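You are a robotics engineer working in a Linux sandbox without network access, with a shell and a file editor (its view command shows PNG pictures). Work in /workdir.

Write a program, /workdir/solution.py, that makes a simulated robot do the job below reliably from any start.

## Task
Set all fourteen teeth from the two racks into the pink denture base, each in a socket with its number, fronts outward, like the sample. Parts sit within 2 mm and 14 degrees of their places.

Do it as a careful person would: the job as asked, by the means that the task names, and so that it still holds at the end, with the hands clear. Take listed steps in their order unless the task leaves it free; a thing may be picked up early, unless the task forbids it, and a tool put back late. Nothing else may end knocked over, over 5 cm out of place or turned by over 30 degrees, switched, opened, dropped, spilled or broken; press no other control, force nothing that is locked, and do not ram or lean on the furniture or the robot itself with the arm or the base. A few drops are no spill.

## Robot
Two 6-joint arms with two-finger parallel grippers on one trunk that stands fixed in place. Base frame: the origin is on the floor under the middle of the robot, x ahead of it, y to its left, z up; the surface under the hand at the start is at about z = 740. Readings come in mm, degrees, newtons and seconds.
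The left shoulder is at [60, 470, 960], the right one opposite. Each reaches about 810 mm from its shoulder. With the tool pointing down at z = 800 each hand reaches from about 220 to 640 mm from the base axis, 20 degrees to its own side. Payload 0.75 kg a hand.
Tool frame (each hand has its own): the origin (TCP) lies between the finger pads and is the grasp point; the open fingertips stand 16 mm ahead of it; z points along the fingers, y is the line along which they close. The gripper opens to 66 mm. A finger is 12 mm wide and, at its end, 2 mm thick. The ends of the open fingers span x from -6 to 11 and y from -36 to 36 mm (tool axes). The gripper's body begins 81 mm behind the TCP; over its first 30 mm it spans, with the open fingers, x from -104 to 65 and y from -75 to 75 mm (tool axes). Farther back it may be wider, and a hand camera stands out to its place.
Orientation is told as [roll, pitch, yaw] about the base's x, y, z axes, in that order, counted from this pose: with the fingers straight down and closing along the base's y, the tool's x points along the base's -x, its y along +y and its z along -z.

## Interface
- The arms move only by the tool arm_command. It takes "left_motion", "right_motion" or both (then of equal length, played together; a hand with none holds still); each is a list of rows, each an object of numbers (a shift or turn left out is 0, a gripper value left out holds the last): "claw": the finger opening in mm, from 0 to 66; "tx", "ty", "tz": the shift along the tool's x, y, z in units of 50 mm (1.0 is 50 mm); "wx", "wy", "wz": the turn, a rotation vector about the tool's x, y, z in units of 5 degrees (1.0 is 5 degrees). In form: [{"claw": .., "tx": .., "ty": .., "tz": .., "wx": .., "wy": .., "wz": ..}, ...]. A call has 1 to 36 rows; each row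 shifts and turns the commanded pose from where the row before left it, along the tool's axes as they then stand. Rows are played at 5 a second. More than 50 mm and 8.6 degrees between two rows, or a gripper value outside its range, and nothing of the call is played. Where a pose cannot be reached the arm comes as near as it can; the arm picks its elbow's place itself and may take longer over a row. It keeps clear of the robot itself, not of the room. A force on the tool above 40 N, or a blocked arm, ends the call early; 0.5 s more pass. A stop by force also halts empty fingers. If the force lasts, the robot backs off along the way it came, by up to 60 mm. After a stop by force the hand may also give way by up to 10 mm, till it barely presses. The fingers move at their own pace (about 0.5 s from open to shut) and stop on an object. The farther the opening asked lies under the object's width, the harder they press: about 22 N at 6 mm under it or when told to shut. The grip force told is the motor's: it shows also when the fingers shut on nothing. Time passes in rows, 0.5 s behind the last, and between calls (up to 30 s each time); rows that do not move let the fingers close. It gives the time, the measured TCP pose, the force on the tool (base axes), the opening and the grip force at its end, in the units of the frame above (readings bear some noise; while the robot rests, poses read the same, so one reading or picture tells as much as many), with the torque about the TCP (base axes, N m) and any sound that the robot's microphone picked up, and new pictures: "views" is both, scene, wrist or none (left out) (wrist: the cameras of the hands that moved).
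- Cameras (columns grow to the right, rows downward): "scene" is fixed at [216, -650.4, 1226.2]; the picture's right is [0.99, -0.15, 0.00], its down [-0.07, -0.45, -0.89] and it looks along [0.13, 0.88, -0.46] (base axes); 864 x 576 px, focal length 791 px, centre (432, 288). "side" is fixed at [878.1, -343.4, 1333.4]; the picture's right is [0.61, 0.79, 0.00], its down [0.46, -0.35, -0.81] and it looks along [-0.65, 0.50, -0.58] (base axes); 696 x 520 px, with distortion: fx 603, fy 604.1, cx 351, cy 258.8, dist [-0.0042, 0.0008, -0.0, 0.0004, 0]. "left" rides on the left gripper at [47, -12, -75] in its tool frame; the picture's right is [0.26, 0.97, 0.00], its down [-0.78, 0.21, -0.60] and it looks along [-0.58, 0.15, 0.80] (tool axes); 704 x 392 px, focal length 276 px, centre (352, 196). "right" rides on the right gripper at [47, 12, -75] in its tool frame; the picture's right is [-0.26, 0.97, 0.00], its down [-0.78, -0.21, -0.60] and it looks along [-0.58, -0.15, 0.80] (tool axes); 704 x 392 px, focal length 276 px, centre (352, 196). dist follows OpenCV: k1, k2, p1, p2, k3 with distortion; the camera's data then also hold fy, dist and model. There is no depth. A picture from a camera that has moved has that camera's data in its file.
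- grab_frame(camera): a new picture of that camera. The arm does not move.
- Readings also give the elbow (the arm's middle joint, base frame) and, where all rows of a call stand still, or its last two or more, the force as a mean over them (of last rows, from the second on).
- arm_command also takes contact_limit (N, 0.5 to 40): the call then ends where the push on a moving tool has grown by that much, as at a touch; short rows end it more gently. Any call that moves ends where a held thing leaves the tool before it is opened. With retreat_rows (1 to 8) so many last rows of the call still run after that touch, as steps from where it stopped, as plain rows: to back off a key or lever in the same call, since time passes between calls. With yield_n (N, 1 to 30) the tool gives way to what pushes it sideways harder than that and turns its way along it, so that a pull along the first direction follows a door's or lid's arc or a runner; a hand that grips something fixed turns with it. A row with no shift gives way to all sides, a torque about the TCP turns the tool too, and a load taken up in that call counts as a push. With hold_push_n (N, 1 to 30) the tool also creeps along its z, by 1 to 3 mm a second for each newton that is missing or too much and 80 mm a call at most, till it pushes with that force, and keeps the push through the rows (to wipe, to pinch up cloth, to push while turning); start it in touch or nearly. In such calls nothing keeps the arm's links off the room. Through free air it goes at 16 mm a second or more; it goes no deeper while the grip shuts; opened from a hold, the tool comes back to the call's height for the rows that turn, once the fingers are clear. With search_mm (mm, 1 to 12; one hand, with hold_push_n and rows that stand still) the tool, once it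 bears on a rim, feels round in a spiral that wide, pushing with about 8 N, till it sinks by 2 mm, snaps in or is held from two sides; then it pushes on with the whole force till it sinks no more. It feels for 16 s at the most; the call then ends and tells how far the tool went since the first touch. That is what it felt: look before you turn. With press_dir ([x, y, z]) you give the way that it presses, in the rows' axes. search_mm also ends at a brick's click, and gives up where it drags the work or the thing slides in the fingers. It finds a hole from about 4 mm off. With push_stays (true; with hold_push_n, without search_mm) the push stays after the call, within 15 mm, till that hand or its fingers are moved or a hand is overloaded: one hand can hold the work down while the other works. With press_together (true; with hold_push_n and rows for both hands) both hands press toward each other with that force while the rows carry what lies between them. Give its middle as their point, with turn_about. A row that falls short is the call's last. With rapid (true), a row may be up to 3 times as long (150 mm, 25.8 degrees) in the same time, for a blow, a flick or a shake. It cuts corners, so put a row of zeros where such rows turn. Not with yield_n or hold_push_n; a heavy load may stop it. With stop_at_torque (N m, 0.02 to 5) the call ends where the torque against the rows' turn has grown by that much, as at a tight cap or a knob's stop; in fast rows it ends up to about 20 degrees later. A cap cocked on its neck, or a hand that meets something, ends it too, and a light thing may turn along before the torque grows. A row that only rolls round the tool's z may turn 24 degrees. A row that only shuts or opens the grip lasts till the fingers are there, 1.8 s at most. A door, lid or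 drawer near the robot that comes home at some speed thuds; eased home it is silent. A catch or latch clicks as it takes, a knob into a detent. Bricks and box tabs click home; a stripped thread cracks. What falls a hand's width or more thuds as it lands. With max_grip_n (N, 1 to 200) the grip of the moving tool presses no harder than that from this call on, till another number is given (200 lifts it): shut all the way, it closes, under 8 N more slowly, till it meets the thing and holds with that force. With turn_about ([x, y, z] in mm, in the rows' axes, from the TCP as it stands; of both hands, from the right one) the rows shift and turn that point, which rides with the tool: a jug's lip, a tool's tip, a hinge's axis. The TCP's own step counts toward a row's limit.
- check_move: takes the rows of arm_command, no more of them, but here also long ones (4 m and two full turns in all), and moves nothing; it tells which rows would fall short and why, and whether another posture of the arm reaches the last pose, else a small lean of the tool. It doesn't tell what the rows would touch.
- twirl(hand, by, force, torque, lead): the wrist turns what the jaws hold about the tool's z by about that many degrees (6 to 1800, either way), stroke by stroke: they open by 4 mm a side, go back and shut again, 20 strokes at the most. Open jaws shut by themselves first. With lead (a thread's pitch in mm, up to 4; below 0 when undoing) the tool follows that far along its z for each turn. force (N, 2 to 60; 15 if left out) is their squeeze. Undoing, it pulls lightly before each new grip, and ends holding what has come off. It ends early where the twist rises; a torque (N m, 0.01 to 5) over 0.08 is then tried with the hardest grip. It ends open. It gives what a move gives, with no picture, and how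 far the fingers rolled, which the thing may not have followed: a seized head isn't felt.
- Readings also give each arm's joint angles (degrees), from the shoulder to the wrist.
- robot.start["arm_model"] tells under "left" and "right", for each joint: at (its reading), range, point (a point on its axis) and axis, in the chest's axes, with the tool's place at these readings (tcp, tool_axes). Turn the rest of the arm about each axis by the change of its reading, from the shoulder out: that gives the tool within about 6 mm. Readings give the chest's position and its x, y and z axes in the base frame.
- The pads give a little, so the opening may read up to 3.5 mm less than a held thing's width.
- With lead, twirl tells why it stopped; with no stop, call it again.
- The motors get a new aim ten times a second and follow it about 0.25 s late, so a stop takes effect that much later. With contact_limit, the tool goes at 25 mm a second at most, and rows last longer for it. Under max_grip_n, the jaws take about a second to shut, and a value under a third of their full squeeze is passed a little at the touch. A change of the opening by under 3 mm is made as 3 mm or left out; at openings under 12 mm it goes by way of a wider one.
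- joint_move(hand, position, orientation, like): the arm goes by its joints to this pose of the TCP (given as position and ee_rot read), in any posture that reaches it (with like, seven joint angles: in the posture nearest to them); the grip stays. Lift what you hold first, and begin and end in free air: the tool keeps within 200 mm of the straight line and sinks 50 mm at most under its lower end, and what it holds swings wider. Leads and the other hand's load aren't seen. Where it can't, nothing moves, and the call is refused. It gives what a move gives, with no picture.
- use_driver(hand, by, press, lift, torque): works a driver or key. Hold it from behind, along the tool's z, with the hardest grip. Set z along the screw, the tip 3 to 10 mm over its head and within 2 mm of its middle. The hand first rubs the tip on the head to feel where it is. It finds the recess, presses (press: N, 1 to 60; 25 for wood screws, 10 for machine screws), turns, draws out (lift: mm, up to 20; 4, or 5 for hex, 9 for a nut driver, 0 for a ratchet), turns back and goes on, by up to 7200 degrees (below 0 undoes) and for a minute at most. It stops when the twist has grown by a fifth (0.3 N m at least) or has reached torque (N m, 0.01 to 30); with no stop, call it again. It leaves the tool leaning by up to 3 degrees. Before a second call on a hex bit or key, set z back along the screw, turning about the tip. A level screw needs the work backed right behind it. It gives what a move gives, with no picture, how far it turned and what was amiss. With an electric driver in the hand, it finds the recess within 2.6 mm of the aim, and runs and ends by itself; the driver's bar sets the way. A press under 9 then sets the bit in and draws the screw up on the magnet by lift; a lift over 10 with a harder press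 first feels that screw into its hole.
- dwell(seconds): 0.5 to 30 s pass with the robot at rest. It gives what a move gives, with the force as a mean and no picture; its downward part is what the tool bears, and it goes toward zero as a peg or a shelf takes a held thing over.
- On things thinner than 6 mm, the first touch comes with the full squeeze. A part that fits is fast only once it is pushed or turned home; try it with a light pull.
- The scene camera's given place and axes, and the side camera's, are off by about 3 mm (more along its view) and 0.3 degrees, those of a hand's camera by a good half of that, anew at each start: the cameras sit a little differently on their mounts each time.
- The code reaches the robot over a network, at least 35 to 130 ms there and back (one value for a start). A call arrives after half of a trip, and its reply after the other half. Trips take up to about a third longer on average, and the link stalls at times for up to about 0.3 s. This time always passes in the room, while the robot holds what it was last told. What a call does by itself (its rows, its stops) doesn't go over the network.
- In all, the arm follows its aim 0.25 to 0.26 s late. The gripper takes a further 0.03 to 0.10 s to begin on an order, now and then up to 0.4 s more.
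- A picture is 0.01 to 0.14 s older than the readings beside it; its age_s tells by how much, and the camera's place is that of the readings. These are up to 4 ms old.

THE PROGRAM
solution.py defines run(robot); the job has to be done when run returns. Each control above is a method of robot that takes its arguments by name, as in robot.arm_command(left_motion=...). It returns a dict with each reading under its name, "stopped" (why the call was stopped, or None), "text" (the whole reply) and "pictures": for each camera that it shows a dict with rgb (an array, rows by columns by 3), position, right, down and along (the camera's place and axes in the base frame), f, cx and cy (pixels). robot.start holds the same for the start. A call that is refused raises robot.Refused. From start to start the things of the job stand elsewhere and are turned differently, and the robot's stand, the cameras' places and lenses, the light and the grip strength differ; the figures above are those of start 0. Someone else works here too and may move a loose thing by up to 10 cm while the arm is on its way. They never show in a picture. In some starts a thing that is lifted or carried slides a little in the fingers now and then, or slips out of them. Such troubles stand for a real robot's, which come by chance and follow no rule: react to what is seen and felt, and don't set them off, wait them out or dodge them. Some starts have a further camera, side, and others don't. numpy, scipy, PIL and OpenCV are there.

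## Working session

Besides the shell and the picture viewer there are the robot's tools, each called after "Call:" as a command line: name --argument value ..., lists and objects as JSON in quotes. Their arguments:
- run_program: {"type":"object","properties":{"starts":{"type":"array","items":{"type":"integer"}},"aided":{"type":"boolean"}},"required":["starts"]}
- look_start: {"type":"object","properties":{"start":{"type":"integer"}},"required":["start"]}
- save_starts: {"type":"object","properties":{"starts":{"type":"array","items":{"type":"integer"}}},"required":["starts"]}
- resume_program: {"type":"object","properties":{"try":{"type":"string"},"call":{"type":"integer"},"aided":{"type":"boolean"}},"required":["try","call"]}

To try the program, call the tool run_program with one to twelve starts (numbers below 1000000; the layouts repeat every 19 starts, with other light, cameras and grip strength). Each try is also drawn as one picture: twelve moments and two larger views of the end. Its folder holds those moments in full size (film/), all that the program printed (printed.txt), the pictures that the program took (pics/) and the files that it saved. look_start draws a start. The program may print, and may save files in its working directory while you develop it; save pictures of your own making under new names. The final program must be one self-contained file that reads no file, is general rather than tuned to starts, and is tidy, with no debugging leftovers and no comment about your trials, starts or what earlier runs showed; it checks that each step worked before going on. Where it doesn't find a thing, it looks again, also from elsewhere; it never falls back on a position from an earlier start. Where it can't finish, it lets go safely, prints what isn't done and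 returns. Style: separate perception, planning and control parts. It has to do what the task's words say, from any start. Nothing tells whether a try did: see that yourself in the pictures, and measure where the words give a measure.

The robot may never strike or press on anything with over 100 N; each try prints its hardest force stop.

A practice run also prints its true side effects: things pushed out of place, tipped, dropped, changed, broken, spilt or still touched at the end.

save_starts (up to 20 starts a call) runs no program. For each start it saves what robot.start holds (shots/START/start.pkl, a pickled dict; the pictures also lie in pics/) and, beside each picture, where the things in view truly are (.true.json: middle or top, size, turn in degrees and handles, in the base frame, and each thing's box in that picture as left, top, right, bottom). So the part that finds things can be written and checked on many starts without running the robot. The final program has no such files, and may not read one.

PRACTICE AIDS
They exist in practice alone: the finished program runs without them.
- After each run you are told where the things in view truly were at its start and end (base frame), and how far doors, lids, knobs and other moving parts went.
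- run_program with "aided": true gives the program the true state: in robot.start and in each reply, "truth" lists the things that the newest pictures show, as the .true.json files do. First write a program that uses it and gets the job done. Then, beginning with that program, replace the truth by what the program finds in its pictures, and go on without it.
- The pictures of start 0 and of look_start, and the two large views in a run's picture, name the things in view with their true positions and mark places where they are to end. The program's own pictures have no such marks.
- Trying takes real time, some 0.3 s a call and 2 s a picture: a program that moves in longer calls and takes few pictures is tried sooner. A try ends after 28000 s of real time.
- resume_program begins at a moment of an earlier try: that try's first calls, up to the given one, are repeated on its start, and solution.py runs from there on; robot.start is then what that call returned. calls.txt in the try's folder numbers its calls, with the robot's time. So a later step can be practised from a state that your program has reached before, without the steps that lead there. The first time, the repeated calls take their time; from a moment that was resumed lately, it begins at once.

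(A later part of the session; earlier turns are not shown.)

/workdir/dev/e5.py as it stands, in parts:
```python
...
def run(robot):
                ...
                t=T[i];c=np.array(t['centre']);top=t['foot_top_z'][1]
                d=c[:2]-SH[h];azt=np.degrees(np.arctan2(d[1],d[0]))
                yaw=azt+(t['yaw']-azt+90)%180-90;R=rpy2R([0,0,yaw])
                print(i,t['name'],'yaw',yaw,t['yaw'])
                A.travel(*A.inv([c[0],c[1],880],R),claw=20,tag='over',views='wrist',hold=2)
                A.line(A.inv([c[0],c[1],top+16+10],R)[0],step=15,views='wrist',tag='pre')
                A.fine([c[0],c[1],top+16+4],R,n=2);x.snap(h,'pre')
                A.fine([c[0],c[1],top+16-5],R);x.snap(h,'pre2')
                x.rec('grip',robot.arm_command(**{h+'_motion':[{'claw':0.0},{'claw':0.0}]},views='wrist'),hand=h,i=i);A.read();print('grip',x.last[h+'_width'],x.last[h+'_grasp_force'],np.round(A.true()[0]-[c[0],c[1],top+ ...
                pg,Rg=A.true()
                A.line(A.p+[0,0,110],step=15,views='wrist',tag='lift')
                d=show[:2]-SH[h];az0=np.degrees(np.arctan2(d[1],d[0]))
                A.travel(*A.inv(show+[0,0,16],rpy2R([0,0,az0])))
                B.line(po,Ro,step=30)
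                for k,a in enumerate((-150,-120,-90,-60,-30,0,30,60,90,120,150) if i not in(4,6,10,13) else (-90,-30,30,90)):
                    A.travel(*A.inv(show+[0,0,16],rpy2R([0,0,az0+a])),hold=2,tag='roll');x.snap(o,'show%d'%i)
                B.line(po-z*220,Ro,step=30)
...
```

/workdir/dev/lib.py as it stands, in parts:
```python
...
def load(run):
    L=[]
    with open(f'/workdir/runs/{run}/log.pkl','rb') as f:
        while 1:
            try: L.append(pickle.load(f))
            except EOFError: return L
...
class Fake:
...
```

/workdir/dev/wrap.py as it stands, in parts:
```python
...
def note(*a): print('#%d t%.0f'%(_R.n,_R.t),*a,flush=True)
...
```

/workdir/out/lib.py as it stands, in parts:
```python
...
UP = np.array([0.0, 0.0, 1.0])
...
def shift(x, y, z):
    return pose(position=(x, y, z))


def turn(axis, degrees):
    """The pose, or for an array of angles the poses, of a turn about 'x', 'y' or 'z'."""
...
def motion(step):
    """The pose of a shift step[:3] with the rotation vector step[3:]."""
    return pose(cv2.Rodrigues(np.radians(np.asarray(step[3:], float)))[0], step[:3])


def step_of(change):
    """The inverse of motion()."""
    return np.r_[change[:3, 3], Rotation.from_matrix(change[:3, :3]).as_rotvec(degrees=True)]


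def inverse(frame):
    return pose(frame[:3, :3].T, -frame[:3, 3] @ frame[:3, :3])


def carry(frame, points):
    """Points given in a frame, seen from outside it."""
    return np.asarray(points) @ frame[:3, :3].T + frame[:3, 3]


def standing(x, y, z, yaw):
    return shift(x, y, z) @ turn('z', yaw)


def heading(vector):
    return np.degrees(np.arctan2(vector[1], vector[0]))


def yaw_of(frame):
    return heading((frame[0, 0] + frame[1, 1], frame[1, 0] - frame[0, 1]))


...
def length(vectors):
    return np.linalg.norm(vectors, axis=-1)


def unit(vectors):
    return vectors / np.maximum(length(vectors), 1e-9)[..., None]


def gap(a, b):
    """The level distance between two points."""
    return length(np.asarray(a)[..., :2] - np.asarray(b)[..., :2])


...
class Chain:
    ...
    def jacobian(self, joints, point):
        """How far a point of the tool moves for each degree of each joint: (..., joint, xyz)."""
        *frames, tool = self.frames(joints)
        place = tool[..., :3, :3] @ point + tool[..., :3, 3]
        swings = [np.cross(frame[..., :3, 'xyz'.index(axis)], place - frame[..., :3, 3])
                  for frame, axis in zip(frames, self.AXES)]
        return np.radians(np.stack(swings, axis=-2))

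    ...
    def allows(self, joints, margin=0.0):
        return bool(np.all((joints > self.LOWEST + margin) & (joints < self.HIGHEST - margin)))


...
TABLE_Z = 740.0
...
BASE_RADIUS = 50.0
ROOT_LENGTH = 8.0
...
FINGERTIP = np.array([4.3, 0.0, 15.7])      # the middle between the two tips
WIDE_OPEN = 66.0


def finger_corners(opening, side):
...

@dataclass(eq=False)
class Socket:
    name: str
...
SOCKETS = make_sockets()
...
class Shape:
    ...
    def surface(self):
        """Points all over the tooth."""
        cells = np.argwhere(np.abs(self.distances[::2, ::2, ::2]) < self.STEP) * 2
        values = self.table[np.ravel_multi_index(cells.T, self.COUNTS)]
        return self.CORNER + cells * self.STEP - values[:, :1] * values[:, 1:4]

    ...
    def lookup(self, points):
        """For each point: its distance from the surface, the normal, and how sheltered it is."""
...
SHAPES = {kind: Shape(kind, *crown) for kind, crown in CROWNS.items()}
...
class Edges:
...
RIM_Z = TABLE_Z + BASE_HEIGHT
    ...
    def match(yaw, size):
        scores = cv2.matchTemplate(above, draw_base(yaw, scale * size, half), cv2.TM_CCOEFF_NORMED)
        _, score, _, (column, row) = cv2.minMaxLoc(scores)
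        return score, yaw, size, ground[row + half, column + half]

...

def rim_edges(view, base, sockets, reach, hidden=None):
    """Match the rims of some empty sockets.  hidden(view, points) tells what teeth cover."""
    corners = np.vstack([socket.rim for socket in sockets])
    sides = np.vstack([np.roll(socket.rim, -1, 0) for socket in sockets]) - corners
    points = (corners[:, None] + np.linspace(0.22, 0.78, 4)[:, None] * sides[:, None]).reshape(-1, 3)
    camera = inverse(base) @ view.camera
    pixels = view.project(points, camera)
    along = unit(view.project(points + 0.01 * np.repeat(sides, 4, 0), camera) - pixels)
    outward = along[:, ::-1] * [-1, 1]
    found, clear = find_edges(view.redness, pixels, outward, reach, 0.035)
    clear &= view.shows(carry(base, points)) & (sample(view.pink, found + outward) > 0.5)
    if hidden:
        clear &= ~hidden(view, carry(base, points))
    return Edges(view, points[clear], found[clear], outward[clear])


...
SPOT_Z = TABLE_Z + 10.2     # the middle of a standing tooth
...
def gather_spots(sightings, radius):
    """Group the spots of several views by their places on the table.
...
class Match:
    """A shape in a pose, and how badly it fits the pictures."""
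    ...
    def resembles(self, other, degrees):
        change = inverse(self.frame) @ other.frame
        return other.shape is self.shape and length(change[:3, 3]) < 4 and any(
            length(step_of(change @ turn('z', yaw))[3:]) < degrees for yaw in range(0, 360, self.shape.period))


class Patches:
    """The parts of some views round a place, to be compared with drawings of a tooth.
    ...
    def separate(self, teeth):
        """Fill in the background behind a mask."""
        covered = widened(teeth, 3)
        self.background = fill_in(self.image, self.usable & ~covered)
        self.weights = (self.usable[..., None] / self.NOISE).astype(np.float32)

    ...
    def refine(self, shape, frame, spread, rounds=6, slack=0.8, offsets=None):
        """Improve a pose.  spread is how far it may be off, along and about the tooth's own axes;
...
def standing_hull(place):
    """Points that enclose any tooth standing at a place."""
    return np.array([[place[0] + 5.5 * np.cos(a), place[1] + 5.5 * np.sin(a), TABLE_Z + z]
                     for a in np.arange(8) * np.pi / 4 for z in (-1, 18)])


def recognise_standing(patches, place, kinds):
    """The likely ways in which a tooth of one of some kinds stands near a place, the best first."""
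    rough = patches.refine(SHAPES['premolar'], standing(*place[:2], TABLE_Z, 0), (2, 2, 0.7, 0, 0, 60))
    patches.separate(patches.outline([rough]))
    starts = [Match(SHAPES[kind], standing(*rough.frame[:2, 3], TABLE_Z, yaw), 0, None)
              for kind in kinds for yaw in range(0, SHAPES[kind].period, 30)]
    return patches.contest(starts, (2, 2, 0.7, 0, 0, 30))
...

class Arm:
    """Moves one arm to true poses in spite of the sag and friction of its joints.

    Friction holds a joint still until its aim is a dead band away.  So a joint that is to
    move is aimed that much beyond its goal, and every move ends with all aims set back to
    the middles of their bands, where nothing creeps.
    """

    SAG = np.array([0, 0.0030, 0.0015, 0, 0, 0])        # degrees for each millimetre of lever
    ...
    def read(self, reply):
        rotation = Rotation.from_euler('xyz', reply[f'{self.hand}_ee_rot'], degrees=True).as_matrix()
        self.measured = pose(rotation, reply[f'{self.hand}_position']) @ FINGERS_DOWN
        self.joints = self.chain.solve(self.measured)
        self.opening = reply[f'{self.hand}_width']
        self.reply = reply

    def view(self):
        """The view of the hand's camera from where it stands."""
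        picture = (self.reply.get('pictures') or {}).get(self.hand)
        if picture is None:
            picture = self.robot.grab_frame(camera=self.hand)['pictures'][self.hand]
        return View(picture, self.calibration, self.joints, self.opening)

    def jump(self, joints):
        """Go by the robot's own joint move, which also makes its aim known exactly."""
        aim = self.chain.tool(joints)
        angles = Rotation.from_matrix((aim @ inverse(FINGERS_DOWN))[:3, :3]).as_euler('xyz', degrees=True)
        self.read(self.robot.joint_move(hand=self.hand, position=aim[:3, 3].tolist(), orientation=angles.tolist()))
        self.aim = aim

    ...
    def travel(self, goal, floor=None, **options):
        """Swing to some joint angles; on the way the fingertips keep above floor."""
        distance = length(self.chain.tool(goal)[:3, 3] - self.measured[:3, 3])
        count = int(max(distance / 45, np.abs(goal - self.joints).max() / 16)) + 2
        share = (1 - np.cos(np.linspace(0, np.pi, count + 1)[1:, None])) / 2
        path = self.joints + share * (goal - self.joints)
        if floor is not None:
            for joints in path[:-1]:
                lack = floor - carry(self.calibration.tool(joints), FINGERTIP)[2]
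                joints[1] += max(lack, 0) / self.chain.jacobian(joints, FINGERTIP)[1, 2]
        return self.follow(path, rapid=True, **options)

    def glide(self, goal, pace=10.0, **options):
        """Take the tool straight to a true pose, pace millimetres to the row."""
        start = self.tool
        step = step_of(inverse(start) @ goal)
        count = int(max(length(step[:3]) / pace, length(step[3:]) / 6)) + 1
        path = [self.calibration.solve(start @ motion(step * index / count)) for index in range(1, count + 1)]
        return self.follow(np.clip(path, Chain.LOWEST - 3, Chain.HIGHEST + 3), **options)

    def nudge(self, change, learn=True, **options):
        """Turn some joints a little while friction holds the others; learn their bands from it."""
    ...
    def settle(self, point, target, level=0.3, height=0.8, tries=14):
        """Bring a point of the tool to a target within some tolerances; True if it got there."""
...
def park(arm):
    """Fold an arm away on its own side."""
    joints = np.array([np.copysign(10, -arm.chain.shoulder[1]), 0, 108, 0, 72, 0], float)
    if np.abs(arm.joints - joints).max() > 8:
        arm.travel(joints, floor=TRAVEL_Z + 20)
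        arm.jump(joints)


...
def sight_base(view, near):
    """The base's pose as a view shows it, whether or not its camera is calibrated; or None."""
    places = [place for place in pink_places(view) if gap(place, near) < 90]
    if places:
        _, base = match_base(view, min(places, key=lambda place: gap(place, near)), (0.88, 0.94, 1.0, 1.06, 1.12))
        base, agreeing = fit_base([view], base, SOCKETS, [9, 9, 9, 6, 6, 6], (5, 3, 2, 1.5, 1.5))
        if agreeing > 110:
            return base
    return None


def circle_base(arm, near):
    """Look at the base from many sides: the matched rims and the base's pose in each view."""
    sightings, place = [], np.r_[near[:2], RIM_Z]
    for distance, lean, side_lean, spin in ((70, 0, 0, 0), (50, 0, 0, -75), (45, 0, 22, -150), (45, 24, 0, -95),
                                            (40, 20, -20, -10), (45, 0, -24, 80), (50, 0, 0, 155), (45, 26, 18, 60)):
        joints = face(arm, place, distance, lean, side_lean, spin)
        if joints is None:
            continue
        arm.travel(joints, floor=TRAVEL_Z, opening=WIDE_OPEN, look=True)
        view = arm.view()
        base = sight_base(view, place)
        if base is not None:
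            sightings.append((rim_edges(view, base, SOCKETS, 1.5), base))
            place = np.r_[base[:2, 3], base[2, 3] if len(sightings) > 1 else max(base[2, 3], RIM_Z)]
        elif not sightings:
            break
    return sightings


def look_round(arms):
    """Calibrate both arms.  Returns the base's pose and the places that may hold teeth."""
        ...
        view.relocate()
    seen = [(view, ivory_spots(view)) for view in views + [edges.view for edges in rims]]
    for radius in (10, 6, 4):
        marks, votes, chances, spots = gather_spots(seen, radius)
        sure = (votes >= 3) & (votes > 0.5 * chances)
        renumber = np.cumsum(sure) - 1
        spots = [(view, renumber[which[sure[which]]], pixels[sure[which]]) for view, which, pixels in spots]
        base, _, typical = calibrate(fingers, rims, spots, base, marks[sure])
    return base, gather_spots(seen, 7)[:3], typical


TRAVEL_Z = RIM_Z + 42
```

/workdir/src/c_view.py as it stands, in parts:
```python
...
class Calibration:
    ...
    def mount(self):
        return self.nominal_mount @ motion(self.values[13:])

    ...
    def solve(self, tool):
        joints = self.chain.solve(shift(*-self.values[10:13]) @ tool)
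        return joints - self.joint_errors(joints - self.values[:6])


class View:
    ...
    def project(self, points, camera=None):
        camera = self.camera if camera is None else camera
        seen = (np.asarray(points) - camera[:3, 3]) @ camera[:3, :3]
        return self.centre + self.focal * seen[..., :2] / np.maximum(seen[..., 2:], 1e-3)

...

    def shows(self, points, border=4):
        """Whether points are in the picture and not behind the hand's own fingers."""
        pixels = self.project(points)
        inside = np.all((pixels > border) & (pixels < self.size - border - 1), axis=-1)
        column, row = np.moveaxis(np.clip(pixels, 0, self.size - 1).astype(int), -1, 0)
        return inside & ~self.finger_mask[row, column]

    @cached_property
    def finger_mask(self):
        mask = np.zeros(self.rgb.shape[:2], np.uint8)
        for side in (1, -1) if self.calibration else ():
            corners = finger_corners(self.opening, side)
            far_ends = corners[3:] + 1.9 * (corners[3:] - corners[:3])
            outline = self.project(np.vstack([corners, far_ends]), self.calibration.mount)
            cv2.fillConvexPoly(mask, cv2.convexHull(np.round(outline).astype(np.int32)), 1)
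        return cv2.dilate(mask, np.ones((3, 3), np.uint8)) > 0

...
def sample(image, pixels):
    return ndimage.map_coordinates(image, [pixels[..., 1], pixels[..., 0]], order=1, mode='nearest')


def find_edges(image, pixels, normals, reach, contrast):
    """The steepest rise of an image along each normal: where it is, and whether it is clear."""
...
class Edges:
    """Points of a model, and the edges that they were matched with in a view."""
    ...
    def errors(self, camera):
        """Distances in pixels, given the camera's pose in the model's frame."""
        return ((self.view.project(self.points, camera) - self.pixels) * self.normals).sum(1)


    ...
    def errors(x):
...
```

```bash
cd /workdir; mv src/g_relief.py dev/relief_off.py; python3 - <<'E'
s=open('src/c_view.py').read()
a=s.index("    @cached_property\n    def texture");b=s.index("    @cached_property\n    def redness")
open('src/c_view.py','w').write(s[:a]+s[b:])

s=open('src/b_parts.py').read()
s=s.replace('''@dataclass(eq=False)
class Socket:''','''def gripper_points(opening):
    """Points all over the outside of the fingers and the lower part of the gripper."""
    heights = np.array([15.7, 13, 10, 6, 0, -10, -20, -35, -50, -65, -81])
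    sections = [np.interp(-heights, (-15.7, 10, 20, 81), limits) for limits in
                ((-0.7, -9.5, -16, -36), (9.2, 14.6, 23, 42), (0, 2.3, 3, 8), (1.5, 12, 20, 42))]
    fingers = [(x, side * (y + opening / 2), z) for z, low, high, inner, outer in zip(heights, *sections)
               for x in np.linspace(low, high, 7) for y in (inner, outer) for side in (1, -1)]
    return np.vstack([fingers, GRIPPER_BODY])


@dataclass(eq=False)
class Socket:''').replace('''WIDE_OPEN = 66.0
''','''WIDE_OPEN = 66.0
GRIPPER_BODY = np.array([(x, y, z) for x in np.linspace(-104, 65, 8) for y in np.linspace(-75, 75, 7) for z in (-81, -130)])
''')
open('src/b_parts.py','w').write(s)

s=open('src/d_base.py').read()
a=s.index("def rim_edges")
s=s[:a]+'''def blocked(teeth, points, directions):
    """Whether rays from some points run into any of some teeth, given as (shape, pose)."""
    samples = (points[:, None] + np.arange(1.0, 17.0)[:, None] * directions[:, None]).reshape(-1, 3)
    hit = np.zeros(len(samples), bool)
    for shape, frame in teeth:
        near = np.flatnonzero(length(samples - carry(frame, (0, 0, 9))) < 11)
        hit[near] |= shape.lookup(carry(inverse(frame), samples[near]))[:, 0] < 0.6
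    return hit.reshape(len(points), 16).any(1)


def seated_teeth(sockets):
    """Shapes and poses, in the base's frame, of the teeth that fill some sockets."""
    return [(SHAPES[socket.kind], socket.seat) for socket in sockets]


def rim_edges(view, base, reach, filled=(), others=()):
    """Match the rims of the empty sockets.  others are further teeth, in the base's frame."""
    sockets = [socket for socket in SOCKETS if socket not in filled]
    corners = np.reshape([socket.rim for socket in sockets], (-1, 3))
    sides = np.reshape([np.roll(socket.rim, -1, 0) for socket in sockets], (-1, 3)) - corners
    points = (corners[:, None] + np.linspace(0.22, 0.78, 4)[:, None] * sides[:, None]).reshape(-1, 3)
    camera = inverse(base) @ view.camera
    pixels = view.project(points, camera)
    along = unit(view.project(points + 0.01 * np.repeat(sides, 4, 0), camera) - pixels)
    outward = along[:, ::-1] * [-1, 1]
    found, clear = find_edges(view.redness, pixels, outward, reach, 0.035)
    clear &= view.shows(carry(base, points)) & (sample(view.pink, found + outward) > 0.5)
    clear &= ~blocked(seated_teeth(filled) + list(others), points, unit(camera[:3, 3] - points))
    return Edges(view, points[clear], found[clear], outward[clear])


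def crown_edges(view, base, reach, filled, others=()):
    """Match the outlines of the seated teeth where no other tooth lies before or behind them."""
    camera, teeth = inverse(base) @ view.camera, seated_teeth(filled)
    points, normals = [np.zeros((0, 3))], [np.zeros((0, 3))]
    for index, (shape, seat) in enumerate(teeth):
        crown = shape.surface[shape.surface[:, 2] > ROOT_LENGTH + 1.5]
        spots, faces = carry(seat, crown), shape.lookup(crown)[:, 1:4] @ seat[:3, :3].T
        rays = unit(spots - camera[:3, 3])
        outline = np.flatnonzero(np.abs((faces * rays).sum(1)) < 0.12)[::3]
        spots, faces, rays = spots[outline], faces[outline], rays[outline]
        rest = teeth[:index] + teeth[index + 1:] + list(others)
        free = ~(blocked(rest, spots + faces, rays) | blocked(rest, spots + faces, -rays))
        points.append(spots[free])
        normals.append(faces[free])
    points, normals = np.vstack(points), np.vstack(normals)
    pixels = view.project(points, camera)
    outward = unit(view.project(points + 0.01 * normals, camera) - pixels)
    found, clear = find_edges(-view.yellowness, pixels, outward, reach, 0.035)
    clear &= view.shows(carry(base, points + normals))
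    return Edges(view, points[clear], found[clear], outward[clear])


def fit_base(view, base, spread, reaches=(4, 2.5, 1.5, 1.5), filled=(), others=()):
    """Refine the base's pose on the rims of its sockets and the outlines of its teeth.

    spread is how far each of the six coordinates may be off.  Returns the pose and the
    number of edge points that agree with it.
    """
    x, agreeing = np.zeros(6), 0
    for reach in reaches:
        matches = [find(view, base @ motion(x * spread), reach, filled, others) for find in (rim_edges, crown_edges)]

        def cost(x):
            camera = inverse(base @ motion(x * spread)) @ view.camera
            misfit = np.concatenate([edges.errors(camera) for edges in matches])
            return np.r_[misfit / np.sqrt(1 + (misfit * 4 / reach) ** 2) / 0.4, x]

        result = least_squares(cost, x, max_nfev=10)
        x, agreeing = result.x, int(np.sum(np.abs(result.fun[:-6]) < 0.75))
    return base @ motion(x * spread), agreeing


'''
open('src/d_base.py','w').write(s)
s=open('src/n_survey.py').read()
s=s.replace("fit_base([view], base, SOCKETS, [9, 9, 9, 6, 6, 6], (5, 3, 2, 1.5, 1.5))","fit_base(view, base, (9, 9, 9, 6, 6, 6), (5, 3, 2, 1.5, 1.5))").replace("rim_edges(view, base, SOCKETS, 1.5)","rim_edges(view, base, 1.5)")
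s=s.replace("\n\nTRAVEL_Z = RIM_Z + 42\n","\n\n").replace("return base, gather_spots(seen, 7)[:3], typical","return base, gather_spots(seen, 7)[:3], views")
open('src/n_survey.py','w').write(s)
s=open('src/m_arm.py').read()
s=s.replace('''class Arm:''','''TRAVEL_Z = RIM_Z + 36       # the gripper crosses the table no lower than this


class Arm:''')
s=s.replace("on the way the fingertips keep above floor","on the way the gripper keeps above floor")
s=s.replace('''                lack = floor - carry(self.calibration.tool(joints), FINGERTIP)[2]
                joints[1] += max(lack, 0) / self.chain.jacobian(joints, FINGERTIP)[1, 2]
''','''                heights = carry(self.calibration.tool(joints), outline)[:, 2]
                joints[1] += max(floor - heights.min(), 0) / self.chain.jacobian(joints, outline[heights.argmin()])[1, 2]
''').replace("        if floor is not None:\n","        if floor is not None:\n            outline = gripper_points(WIDE_OPEN)\n")
open('src/m_arm.py','w').write(s)
E
cat > src/k_plan.py <<'E'
# ======================================================================================
# Planning
# ======================================================================================

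CLUTTER_Z = TABLE_Z + 62    # other things near the work are no higher than this


class Ground:
    """What is known to stand on the table."""

    def __init__(self, base):
        self.base = base
        self.posts = []         # round things: (place, radius, top)

    def heights(self, points):
        heights = np.where(points[:, 0] < 195, 845.0, TABLE_Z)      # the robot's own deck
        for place, radius, top in self.posts + [(self.base[:3, 3], BASE_RADIUS + 3, RIM_Z - 11), (self.base[:3, 3], 41, RIM_Z + 11)]:
            heights = np.where(gap(points, place) < radius, np.maximum(heights, top), heights)
        return heights


@dataclass(eq=False)
class Hold:
    """A way to hold a tooth."""
    tool: np.ndarray        # the tool's pose in the tooth's frame
    width: float
    sideways: bool          # the fingers are on the tooth's sides, not on its front and back
    lean: float             # of the tool from the tooth's axis; positive with the camera's side low

    @property
    def approach(self):
        """The opening with which the fingers come down round the tooth."""
        return max(self.width + 8, 13.0)


def make_hold(shape, yaw, lean):
    grip = shift(0, 0, GRIP_HEIGHT[shape.kind])
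    tool = grip @ turn('z', yaw) @ turn('y', 180 - lean) @ shift(*-(FINGERTIP - (0, 0, 1.5)))
    points = carry(inverse(tool), shape.surface)
    across = points[points[:, 2] < FINGERTIP[2], 1]
    return Hold(tool @ shift(0, (across.min() + across.max()) / 2, 0), np.ptp(across), yaw % 180 != 0, lean)


GRIP_HEIGHT = {'central incisor': 12.5, 'lateral incisor': 12.0, 'canine': 12.5, 'premolar': 11.7, 'molar': 11.7}
HOLDS = {kind: [make_hold(shape, yaw, lean) for yaw in range(0, 360, 90) for lean in (-45, -35, -25, -15, -8, 0, 8, 16, 25, 35, 45)]
         for kind, shape in SHAPES.items()}


def strain(arm, tool):
    """How awkward a tool pose is for an arm; infinite where it cannot be taken up."""
    joints = arm.calibration.solve(tool)
    if not arm.chain.allows(joints, 4):
        return np.inf
    return max(45 - joints[2], 0) ** 2 / 100 + max(30 - joints[4], 0) ** 2 / 100


def viewpoints(arm, target, ground):
    """Joint angles for close looks at a place on the table, each from as new a side as possible."""
    outline, options = gripper_points(40), []
    sight = arm.calibration.mount[:3, :3] @ unit(np.array([0, -0.5, 1]))
    for lean in (8, 30, 42):
        for yaw in heading(target - arm.chain.shoulder) + np.arange(0, 360, 20):
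            tool = turn('z', yaw) @ turn('y', 180 - lean)
            ray = tool[:3, :3] @ sight
            for distance in range(110, 200, 5):
                tool[:3, 3] = target - distance * ray - tool[:3, :3] @ arm.calibration.mount[:3, 3]
                points = carry(tool, outline)
                if np.all(points[:, 2] > np.maximum(ground.heights(points) + 8, CLUTTER_Z)):
                    if strain(arm, tool) < np.inf:
                        options.append((ray, arm.calibration.solve(tool), distance + 2 * abs(lean - 30) / 3))
                    break
    rays = []
    while options:
        def merit(option):
            ray, joints, distance = option
            novelty = min([length(ray - other) for other in rays] + [0.8])
            return 200 * novelty - distance - 0.15 * np.abs(joints - arm.joints).max()

        ray, joints, _ = options.pop(max(range(len(options)), key=lambda index: merit(options[index])))
        rays.append(ray)
        yield joints


def pick_cost(arm, tool, opening, place, ground):
    """What speaks against coming down to a tool pose at a tooth on the table."""
    cost = strain(arm, tool) + strain(arm, shift(0, 0, 45) @ tool)
    if cost < np.inf:
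        points = carry(tool, gripper_points(opening))
        known = np.max(ground.heights(points) - points[:, 2])
        unknown = np.max(np.minimum(TABLE_Z + 1.3 * (gap(points, place) - 22), CLUTTER_Z) - points[:, 2])
        cost += (np.inf if known > 5 else 4 * max(known + 0.3, 0)) + 0.25 * max(unknown, 0)
    return cost


def room_to_sink(hold, socket, flip, filled):
    """How deep the root can enter its socket before the fingers meet the gum or another tooth."""
    tool = socket.frame @ turn('z', flip) @ hold.tool
    points = carry(tool, np.vstack([gripper_points(hold.width - 0.8), gripper_points(hold.width + 3)]))
    points = points[(points[:, 2] < 20) & (gap(points, socket.frame[:3, 3]) < 30)]
    depths = np.arange(0, 7.1, 0.5)
    sunk = (points - depths[:, None, None] * UP).reshape(-1, 3)
    hit = sunk[:, 2] < 0.5
    for shape, seat in seated_teeth(filled):
        if gap(seat[:3, 3], socket.frame[:3, 3]) < 25:
            hit |= shape.lookup(carry(inverse(seat), sunk))[:, 0] < 0
    return depths[max(np.argmax(np.r_[hit.reshape(len(depths), -1).any(1), True]) - 1, 0)]


@dataclass(eq=False)
class Transfer:
    """One way to take a tooth to a socket."""
    cost: float
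    arm: object
    hold: Hold
    socket: Socket
    flip: float             # 180 where a tooth that looks the same both ways goes in turned round


def transfers(arms, match, socket, filled, ground):
    """All ways to take a tooth straight to a socket, the best first."""
    found = []
    for arm in arms:
        for hold in HOLDS[match.shape.kind]:
            first = pick_cost(arm, match.frame @ hold.tool, hold.approach, match.frame[:3, 3], ground)
            for flip in range(0, 360, match.shape.period) if first < np.inf else ():
                tool = ground.base @ socket.frame @ turn('z', flip) @ hold.tool
                cost = first + 2 * strain(arm, tool) + strain(arm, shift(0, 0, 30) @ tool)
                body = carry(tool, GRIPPER_BODY)
                if cost < np.inf and np.all(body[:, 2] > np.maximum(ground.heights(body) + 12, CLUTTER_Z)):
                    cost += abs(hold.lean) / 12 + 3 * (-40 < hold.lean < -10) + hold.sideways
                    cost += 2 * max(4 - room_to_sink(hold, socket, flip, filled), 0) ** 2
                    found.append(Transfer(cost, arm, hold, socket, flip))
    return sorted(found, key=lambda transfer: transfer.cost)


E
cat > dev/t2.py <<'E'
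def keep(tag,**kw):
    _K.append(dict(tag=tag,n=_R.n,**kw));_pk.dump(_K,open('keep.pkl','wb'))
_K=[]
def kv(tag,arm,**kw):
    v=arm.view();keep(tag,hand=arm.hand,joints=v.joints,opening=v.opening,cal=(arm.calibration.values,arm.calibration.nominal_mount),**kw);return v
def examine(arm,place,ground):
    views=[]
    for j in viewpoints(arm,np.r_[place[:2],SPOT_Z],ground):
        arm.travel(j,floor=TRAVEL_Z if not views else CLUTTER_Z+18,opening=40,look=True);views.append(kv('examine',arm,place=place))
        if len(views)>=3:
            M=recognise_standing(Patches(views,standing_hull(place),.75),place,list(SHAPES));m=M[0];alt=([x for x in M if not x.resembles(m,35)]+M[-1:])[0]
            if alt.cost>1.25*m.cost or len(views)>5: break
    note('examined',m.shape.kind,m.frame[:3,3],'%.1f'%yaw_of(m.frame),len(views),'margin %.2f'%(alt.cost/m.cost),'off',m.offsets.ravel());return m
def look_again(view,m,spread=(2,2,.01,0,0,2)):
    P=Patches([view],standing_hull(m.frame[:3,3]),.75);m=P.refine(m.shape,m.frame,spread,slack=.01);P.separate(P.outline([m]));return P.refine(m.shape,m.frame,spread,slack=.01)
def run(robot):
    arms=[Arm(robot,h) for h in('left','right')]
    for a in arms: a.jump(np.array([np.copysign(10,-a.chain.shoulder[1]),0,108,0,72,0],float))
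    base,(marks,votes,chances),views=look_round(arms);note('base',base[:3,3],yaw_of(base));ground=Ground(base);keep('base',base=base)
    T=[t for t in robot.start['truth'] if 'size' in t and max(t['size'])<25 and t['tilt']<5];T.sort(key=lambda t:(t['size'][2],-t['centre'][1]));filled=[];last=None
    for k,t in enumerate(T):
        place=marks[gap(marks,t['centre']).argmin()];arm=min(arms,key=lambda a:gap(a.chain.shoulder,place));note('-----',t['name'],t['centre'],t['yaw'])
        if last not in(None,arm): park(last)
        last=arm;m=examine(arm,place,ground)
        O=sorted([x for s in SOCKETS if s.kind==m.shape.kind and s not in filled for x in transfers(arms,m,s,filled,ground)],key=lambda x:x.cost+(x.hold.sideways!=(k%2==1))*4)
        if not O: note('no transfer');continue
        x=O[0];h=x.hold;room=room_to_sink(h,x.socket,x.flip,filled);note('plan',x.arm.hand,x.socket.name,'side',h.sideways,'lean',h.lean,'w %.1f'%h.width,'cost %.1f'%x.cost,'room',room)
        if x.arm is not arm: park(arm);arm=last=x.arm
        arm.travel(arm.calibration.solve(shift(0,0,45)@m.frame@h.tool),floor=CLUTTER_Z+18,opening=h.approach)
        arm.glide(shift(0,0,11)@m.frame@h.tool,12,look=True);m2=look_again(kv('pre',arm,kind=m.shape.kind,frame=m.frame),m);note('pre',step_of(inverse(m.frame)@m2.frame),'%.0f'%m2.cost)
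        goal=m2.frame@h.tool;arm.glide(goal,5);note('glide err',step_of(inverse(goal)@arm.tool));ok=arm.settle(FINGERTIP,carry(goal,FINGERTIP),.5,.7,6);note('settle',ok,carry(inverse(goal)@arm.tool,FINGERTIP)-FINGERTIP)
        m3=look_again(kv('at',arm,kind=m.shape.kind,frame=m2.frame),m2);note('at',step_of(inverse(m2.frame)@m3.frame),'%.0f'%m3.cost)
        held=inverse(arm.tool)@m3.frame;t0=arm.tool;force=(200,8)[k//2%2]
        arm.grip(0,max_grip_n=force,look=True);note('grip',force,arm.opening,arm.reply[arm.hand+'_grasp_force'],'moved',step_of(inverse(t0)@arm.tool));kv('grip',arm,kind=m.shape.kind,held=held)
        held[1,3]=inverse(h.tool)[1,3]
        arm.glide(shift(0,0,30)@arm.tool,10,look=True);kv('lift',arm,kind=m.shape.kind,held=held);note('lift',arm.opening)
        def put(b,z): return b@x.socket.frame@turn('z',x.flip)@shift(0,0,z)@inverse(held)
        arm.glide(shift(0,0,45)@arm.tool,20)
        over=put(base,28);ray=unit(carry(over,held[:3,3])-(over@arm.calibration.mount)[:3,3]);over=shift(*np.r_[(base[:3,3]-ray*36/-ray[2]-carry(over,held[:3,3]))[:2],0])@over
        if strain(arm,over)==np.inf: over=put(base,28)
        arm.travel(arm.calibration.solve(over),floor=TRAVEL_Z,look=True);v=kv('over',arm,kind=m.shape.kind,held=held,filled=[s.name for s in filled]);note('over',arm.opening)
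        b,n=fit_base(v,base,(1.5,1.5,1,.1,.1,.3),filled=filled,others=[(m.shape,inverse(base)@arm.tool@held)]);note('base',n,step_of(inverse(base)@b))
        arm.glide(put(b,13),10,look=True);v=kv('hover',arm,kind=m.shape.kind,held=held,filled=[s.name for s in filled])
        b2,n=fit_base(v,b,(.7,.7,.3,.05,.05,.1),(2,1.5),filled=filled,others=[(m.shape,inverse(b)@arm.tool@held)]);note('base',n,step_of(inverse(base)@b2))
        tip=held[:3,3];S=b2@x.socket.frame
        def rel(): return carry(inverse(S)@arm.tool,tip)
        for attempt in range(3):
            arm.glide(put(b2,2.5),4);J=arm.chain.jacobian(arm.joints,tip)[1];n0=_R.n
            ok=arm.settle(tip,S[:3,3]+J/J[2]*3-J/J[2]*.5*[1,1,0],.4,1.0,8);note('settled',ok,_R.n-n0,rel());kv('low',arm,kind=m.shape.kind,held=held,S=S)
            arm.nudge(np.array([0,-(rel()[2]+4)/J[2],0,0,0,0]),learn=False,look=True);note('down',rel(),arm.opening,arm.reply[arm.hand+'_force']);kv('down',arm,kind=m.shape.kind,held=held,S=S)
            if rel()[2]<-1.5: break
        if rel()[2]>-room+1:
            arm.glide(put(b2,-room-1),3,look=True);note('deeper',rel(),arm.opening);kv('deeper',arm,kind=m.shape.kind,held=held,S=S)
        arm.grip(arm.opening+4.5,look=True);kv('open',arm,kind=m.shape.kind,held=held,S=S);note('open',rel(),arm.opening)
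        arm.glide(shift(0,0,28)@arm.tool,8);filled.append(x.socket)
        arm.glide(shift(*-20*unit(arm.tool[:3,0]*[1,1,0]))@arm.tool,20,opening=40,look=True);kv('after',arm,socket=x.socket.name,filled=[s.name for s in filled],base=b2)
    for a in arms: park(a)
E
dev/build.sh t2; python3 - <<'E'
exec(open('/workdir/dev/lib.py').read())
d=pickle.load(open('/workdir/shots/0/start.pkl','rb'));A=[Arm(Fake(d),h) for h in('left','right')];g=Ground(standing(324,70,804,-43))
for k in HOLDS: print(k,[(round(h.width,1),h.sideways) for h in HOLDS[k] if h.lean==0])
t0=time.time();print(list(viewpoints(A[0],np.array([606,56,750.]),g))[:4],time.time()-t0)
t0=time.time();print([(x.cost,x.arm.hand,x.hold.lean,x.hold.sideways) for x in transfers(A,Match(SHAPES['canine'],standing(606,56,740,53),0,0),SOCKETS[4],SOCKETS[:4],g)],time.time()-t0)
for s in SOCKETS[7:]: print(s.name,[room_to_sink(h,s,0,[o for o in SOCKETS if o is not s]) for h in HOLDS[s.kind] if h.lean in(0,25)])
E
```

```text
central incisor [(np.float64(4.1), False), (np.float64(7.1), True), (np.float64(4.1), False), (np.float64(7.1), True)]
lateral incisor [(np.float64(4.6), False), (np.float64(5.4), True), (np.float64(4.6), False), (np.float64(5.4), True)]
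canine [(np.float64(6.4), False), (np.float64(6.6), True), (np.float64(6.4), False), (np.float64(6.6), True)]
premolar [(np.float64(8.2), False), (np.float64(5.9), True), (np.float64(8.2), False), (np.float64(5.9), True)]
molar [(np.float64(9.8), False), (np.float64(9.0), True), (np.float64(9.8), False), (np.float64(9.0), True)]
[array([-36.49, 66.35, 40.36, -0.49, 43.29, 0.95]), array([-47.90, 66.91, 44.66, 44.06, 48.16, -75.11]), array([-25.61, 69.56, 39.34, -42.68, 50.64, 73.43]), array([-40.56, 68.01, 37.08, 15.48, 48.04, -31.03])] 0.05346870422363281
[(np.float64(25.389191112703273), 'left', 35, True)] 0.05369424819946289
1 right [np.float64(7.0), np.float64(7.0), np.float64(2.5), np.float64(2.5), np.float64(7.0), np.float64(7.0), np.float64(2.5), np.float64(3.0)]
2 right [np.float64(3.5), np.float64(6.0), np.float64(1.5), np.float64(1.0), np.float64(3.5), np.float64(4.0), np.float64(1.5), np.float64(1.5)]
3 right [np.float64(4.0), np.float64(6.5), np.float64(2.5), np.float64(2.0), np.float64(4.5), np.float64(4.0), np.float64(2.5), np.float64(2.0)]
4 right [np.float64(5.0), np.float64(7.0), np.float64(1.0), np.float64(0.5), np.float64(6.0), np.float64(5.0), np.float64(1.0), np.float64(1.0)]
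5 right [np.float64(4.0), np.float64(5.0), np.float64(2.5), np.float64(2.0), np.float64(4.0), np.float64(4.0), np.float64(2.5), np.float64(1.0)]
6 right [np.float64(7.0), np.float64(7.0), np.float64(2.5), np.float64(2.0), np.float64(7.0), np.float64(7.0), np.float64(2.5), np.float64(1.0)]
7 right [np.float64(7.0), np.float64(7.0), np.float64(2.5), np.float64(1.5), np.float64(7.0), np.float64(7.0), np.float64(2.5), np.float64(1.5)]
```

```bash
cd /workdir; ls; ls src dev runs; wc -l src/*.py dev/t2.py; cat dev/build.sh; cat dev/wrap.py; cat dev/lib.py
```

```text
__pycache__
dev
out
pics
runs
shots
solution.py
src
start0
dev:
a1.py
a10.py
a11.py
a2.py
a3.py
a4.py
a5.py
a6.py
a7.py
a8.py
a9.py
a9b.py
arm.py
b1.py
b2.py
b3.py
b4.py
b5.py
b6.py
b7.py
base.py
bb_teeth_fit.py
bs.py
build.sh
c1.py
c2.py
c3.py
closeinst_off.py
d1.py
d2.py
d3.py
d4.py
d5.py
d6.py
d7.py
d8.py
d9.py
e1.py
e2.py
e3.py
e4.py
e5.py
e6.py
fitshape.py
kin.py
lib.py
mk.sh
mont.py
relief_off.py
showfit.py
summ.py
t1.py
t2.py
teeth.py
v.py
wrap.py

runs:
002_start1
003_start0
004_start0
005_start0
005_start6
005_start7
006_start7
007_start0
008_start0
008_start7
009_start0
009_start12
009_start8

src:
a_head.py
b_parts.py
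bb_teeth.py
c_view.py
d_base.py
e_spot.py
f_fit.py
k_plan.py
m_arm.py
n_survey.py
  152 src/a_head.py
   73 src/b_parts.py
  115 src/bb_teeth.py
  198 src/c_view.py
  134 src/d_base.py
   46 src/e_spot.py
  220 src/f_fit.py
  135 src/k_plan.py
  138 src/m_arm.py
  115 src/n_survey.py
   57 dev/t2.py
 1383 total
#!/bin/bash
# build.sh [dev test file ...]  -> solution.py with logging wrapper;  build.sh final -> clean
cd /workdir
if [ "$1" == final ]; then cat src/*.py > solution.py; else cat src/*.py $(for f in "$@"; do echo dev/$f.py; done) dev/wrap.py > solution.py; fi
cat src/*.py > out/lib.py; python3 -m py_compile solution.py


# ---- development wrapper
import pickle as _pk, sys as _sys, time as _time, traceback as _tb
np.set_printoptions(suppress=True,linewidth=220,precision=2,formatter={'float':lambda v:'%.2f'%v})
class _Log:
    def __init__(s,r):
        s.r=r;s.start=r.start;s.Refused=r.Refused;s.f=open('log.pkl','wb');s.n=0;s.t=0;s.truth={};s.put('start',{},r.start)
    def put(s,name,kw,rep):
        d={k:v for k,v in rep.items()};d['pictures']={c:dict(p) for c,p in (rep.get('pictures') or {}).items()};d['call']=name;d['kw']=kw
        s.t=rep.get('time',s.t)
        if rep.get('truth'): s.truth=rep['truth']
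        _pk.dump(d,s.f);s.f.flush()
        if rep.get('stopped') or 'reach' in rep.get('text','') or 'sound' in rep.get('text',''): print('#%d'%s.n,'STOP',rep.get('stopped'),[l for l in rep['text'].split('\n') if 'reach' in l or 'sound' in l])
    def __getattr__(s,name):
        def call(**kw):
            rep=getattr(s.r,name)(**kw);s.n+=1;s.put(name,kw,rep);return rep
        return call
_run=run
def note(*a): print('#%d t%.0f'%(_R.n,_R.t),*a,flush=True)
def run(robot):
    global _R
    old=_sys.stdout;_sys.stdout=open('out.txt','w');t0=_time.time();c0=_time.process_time();_R=_Log(robot)
    try: _run(_R)
    except Exception: print(_tb.format_exc())
    finally:
        print('wall %.0f cpu %.0f'%(_time.time()-t0,_time.process_time()-c0));_sys.stdout.close();_sys.stdout=old;print(''.join(open('out.txt').readlines()[-3:])[-400:])
exec(open('/workdir/out/lib.py').read())
import pickle,sys,time
np.set_printoptions(suppress=True,linewidth=220,precision=2,formatter={'float':lambda v:'%.2f'%v})
def load(run):
    L=[]
    with open(f'/workdir/runs/{run}/log.pkl','rb') as f:
        while 1:
            try: L.append(pickle.load(f))
            except EOFError: return L
def save(im,name='a',k=1): cv2.imwrite(f'/workdir/out/{name}.png',cv2.resize(np.ascontiguousarray(im),None,fx=k,fy=k,interpolation=cv2.INTER_CUBIC)[...,::-1] if im.ndim==3 else im)
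def tile(ims,cols):
    h=max(i.shape[0] for i in ims);w=max(i.shape[1] for i in ims);W=np.zeros((h*((len(ims)+cols-1)//cols),w*cols,3),np.uint8)
    for k,i in enumerate(ims): W[k//cols*h:k//cols*h+i.shape[0],k%cols*w:k%cols*w+i.shape[1]]=i
    return W
class Fake:
    def __init__(s,start): s.start=start
```

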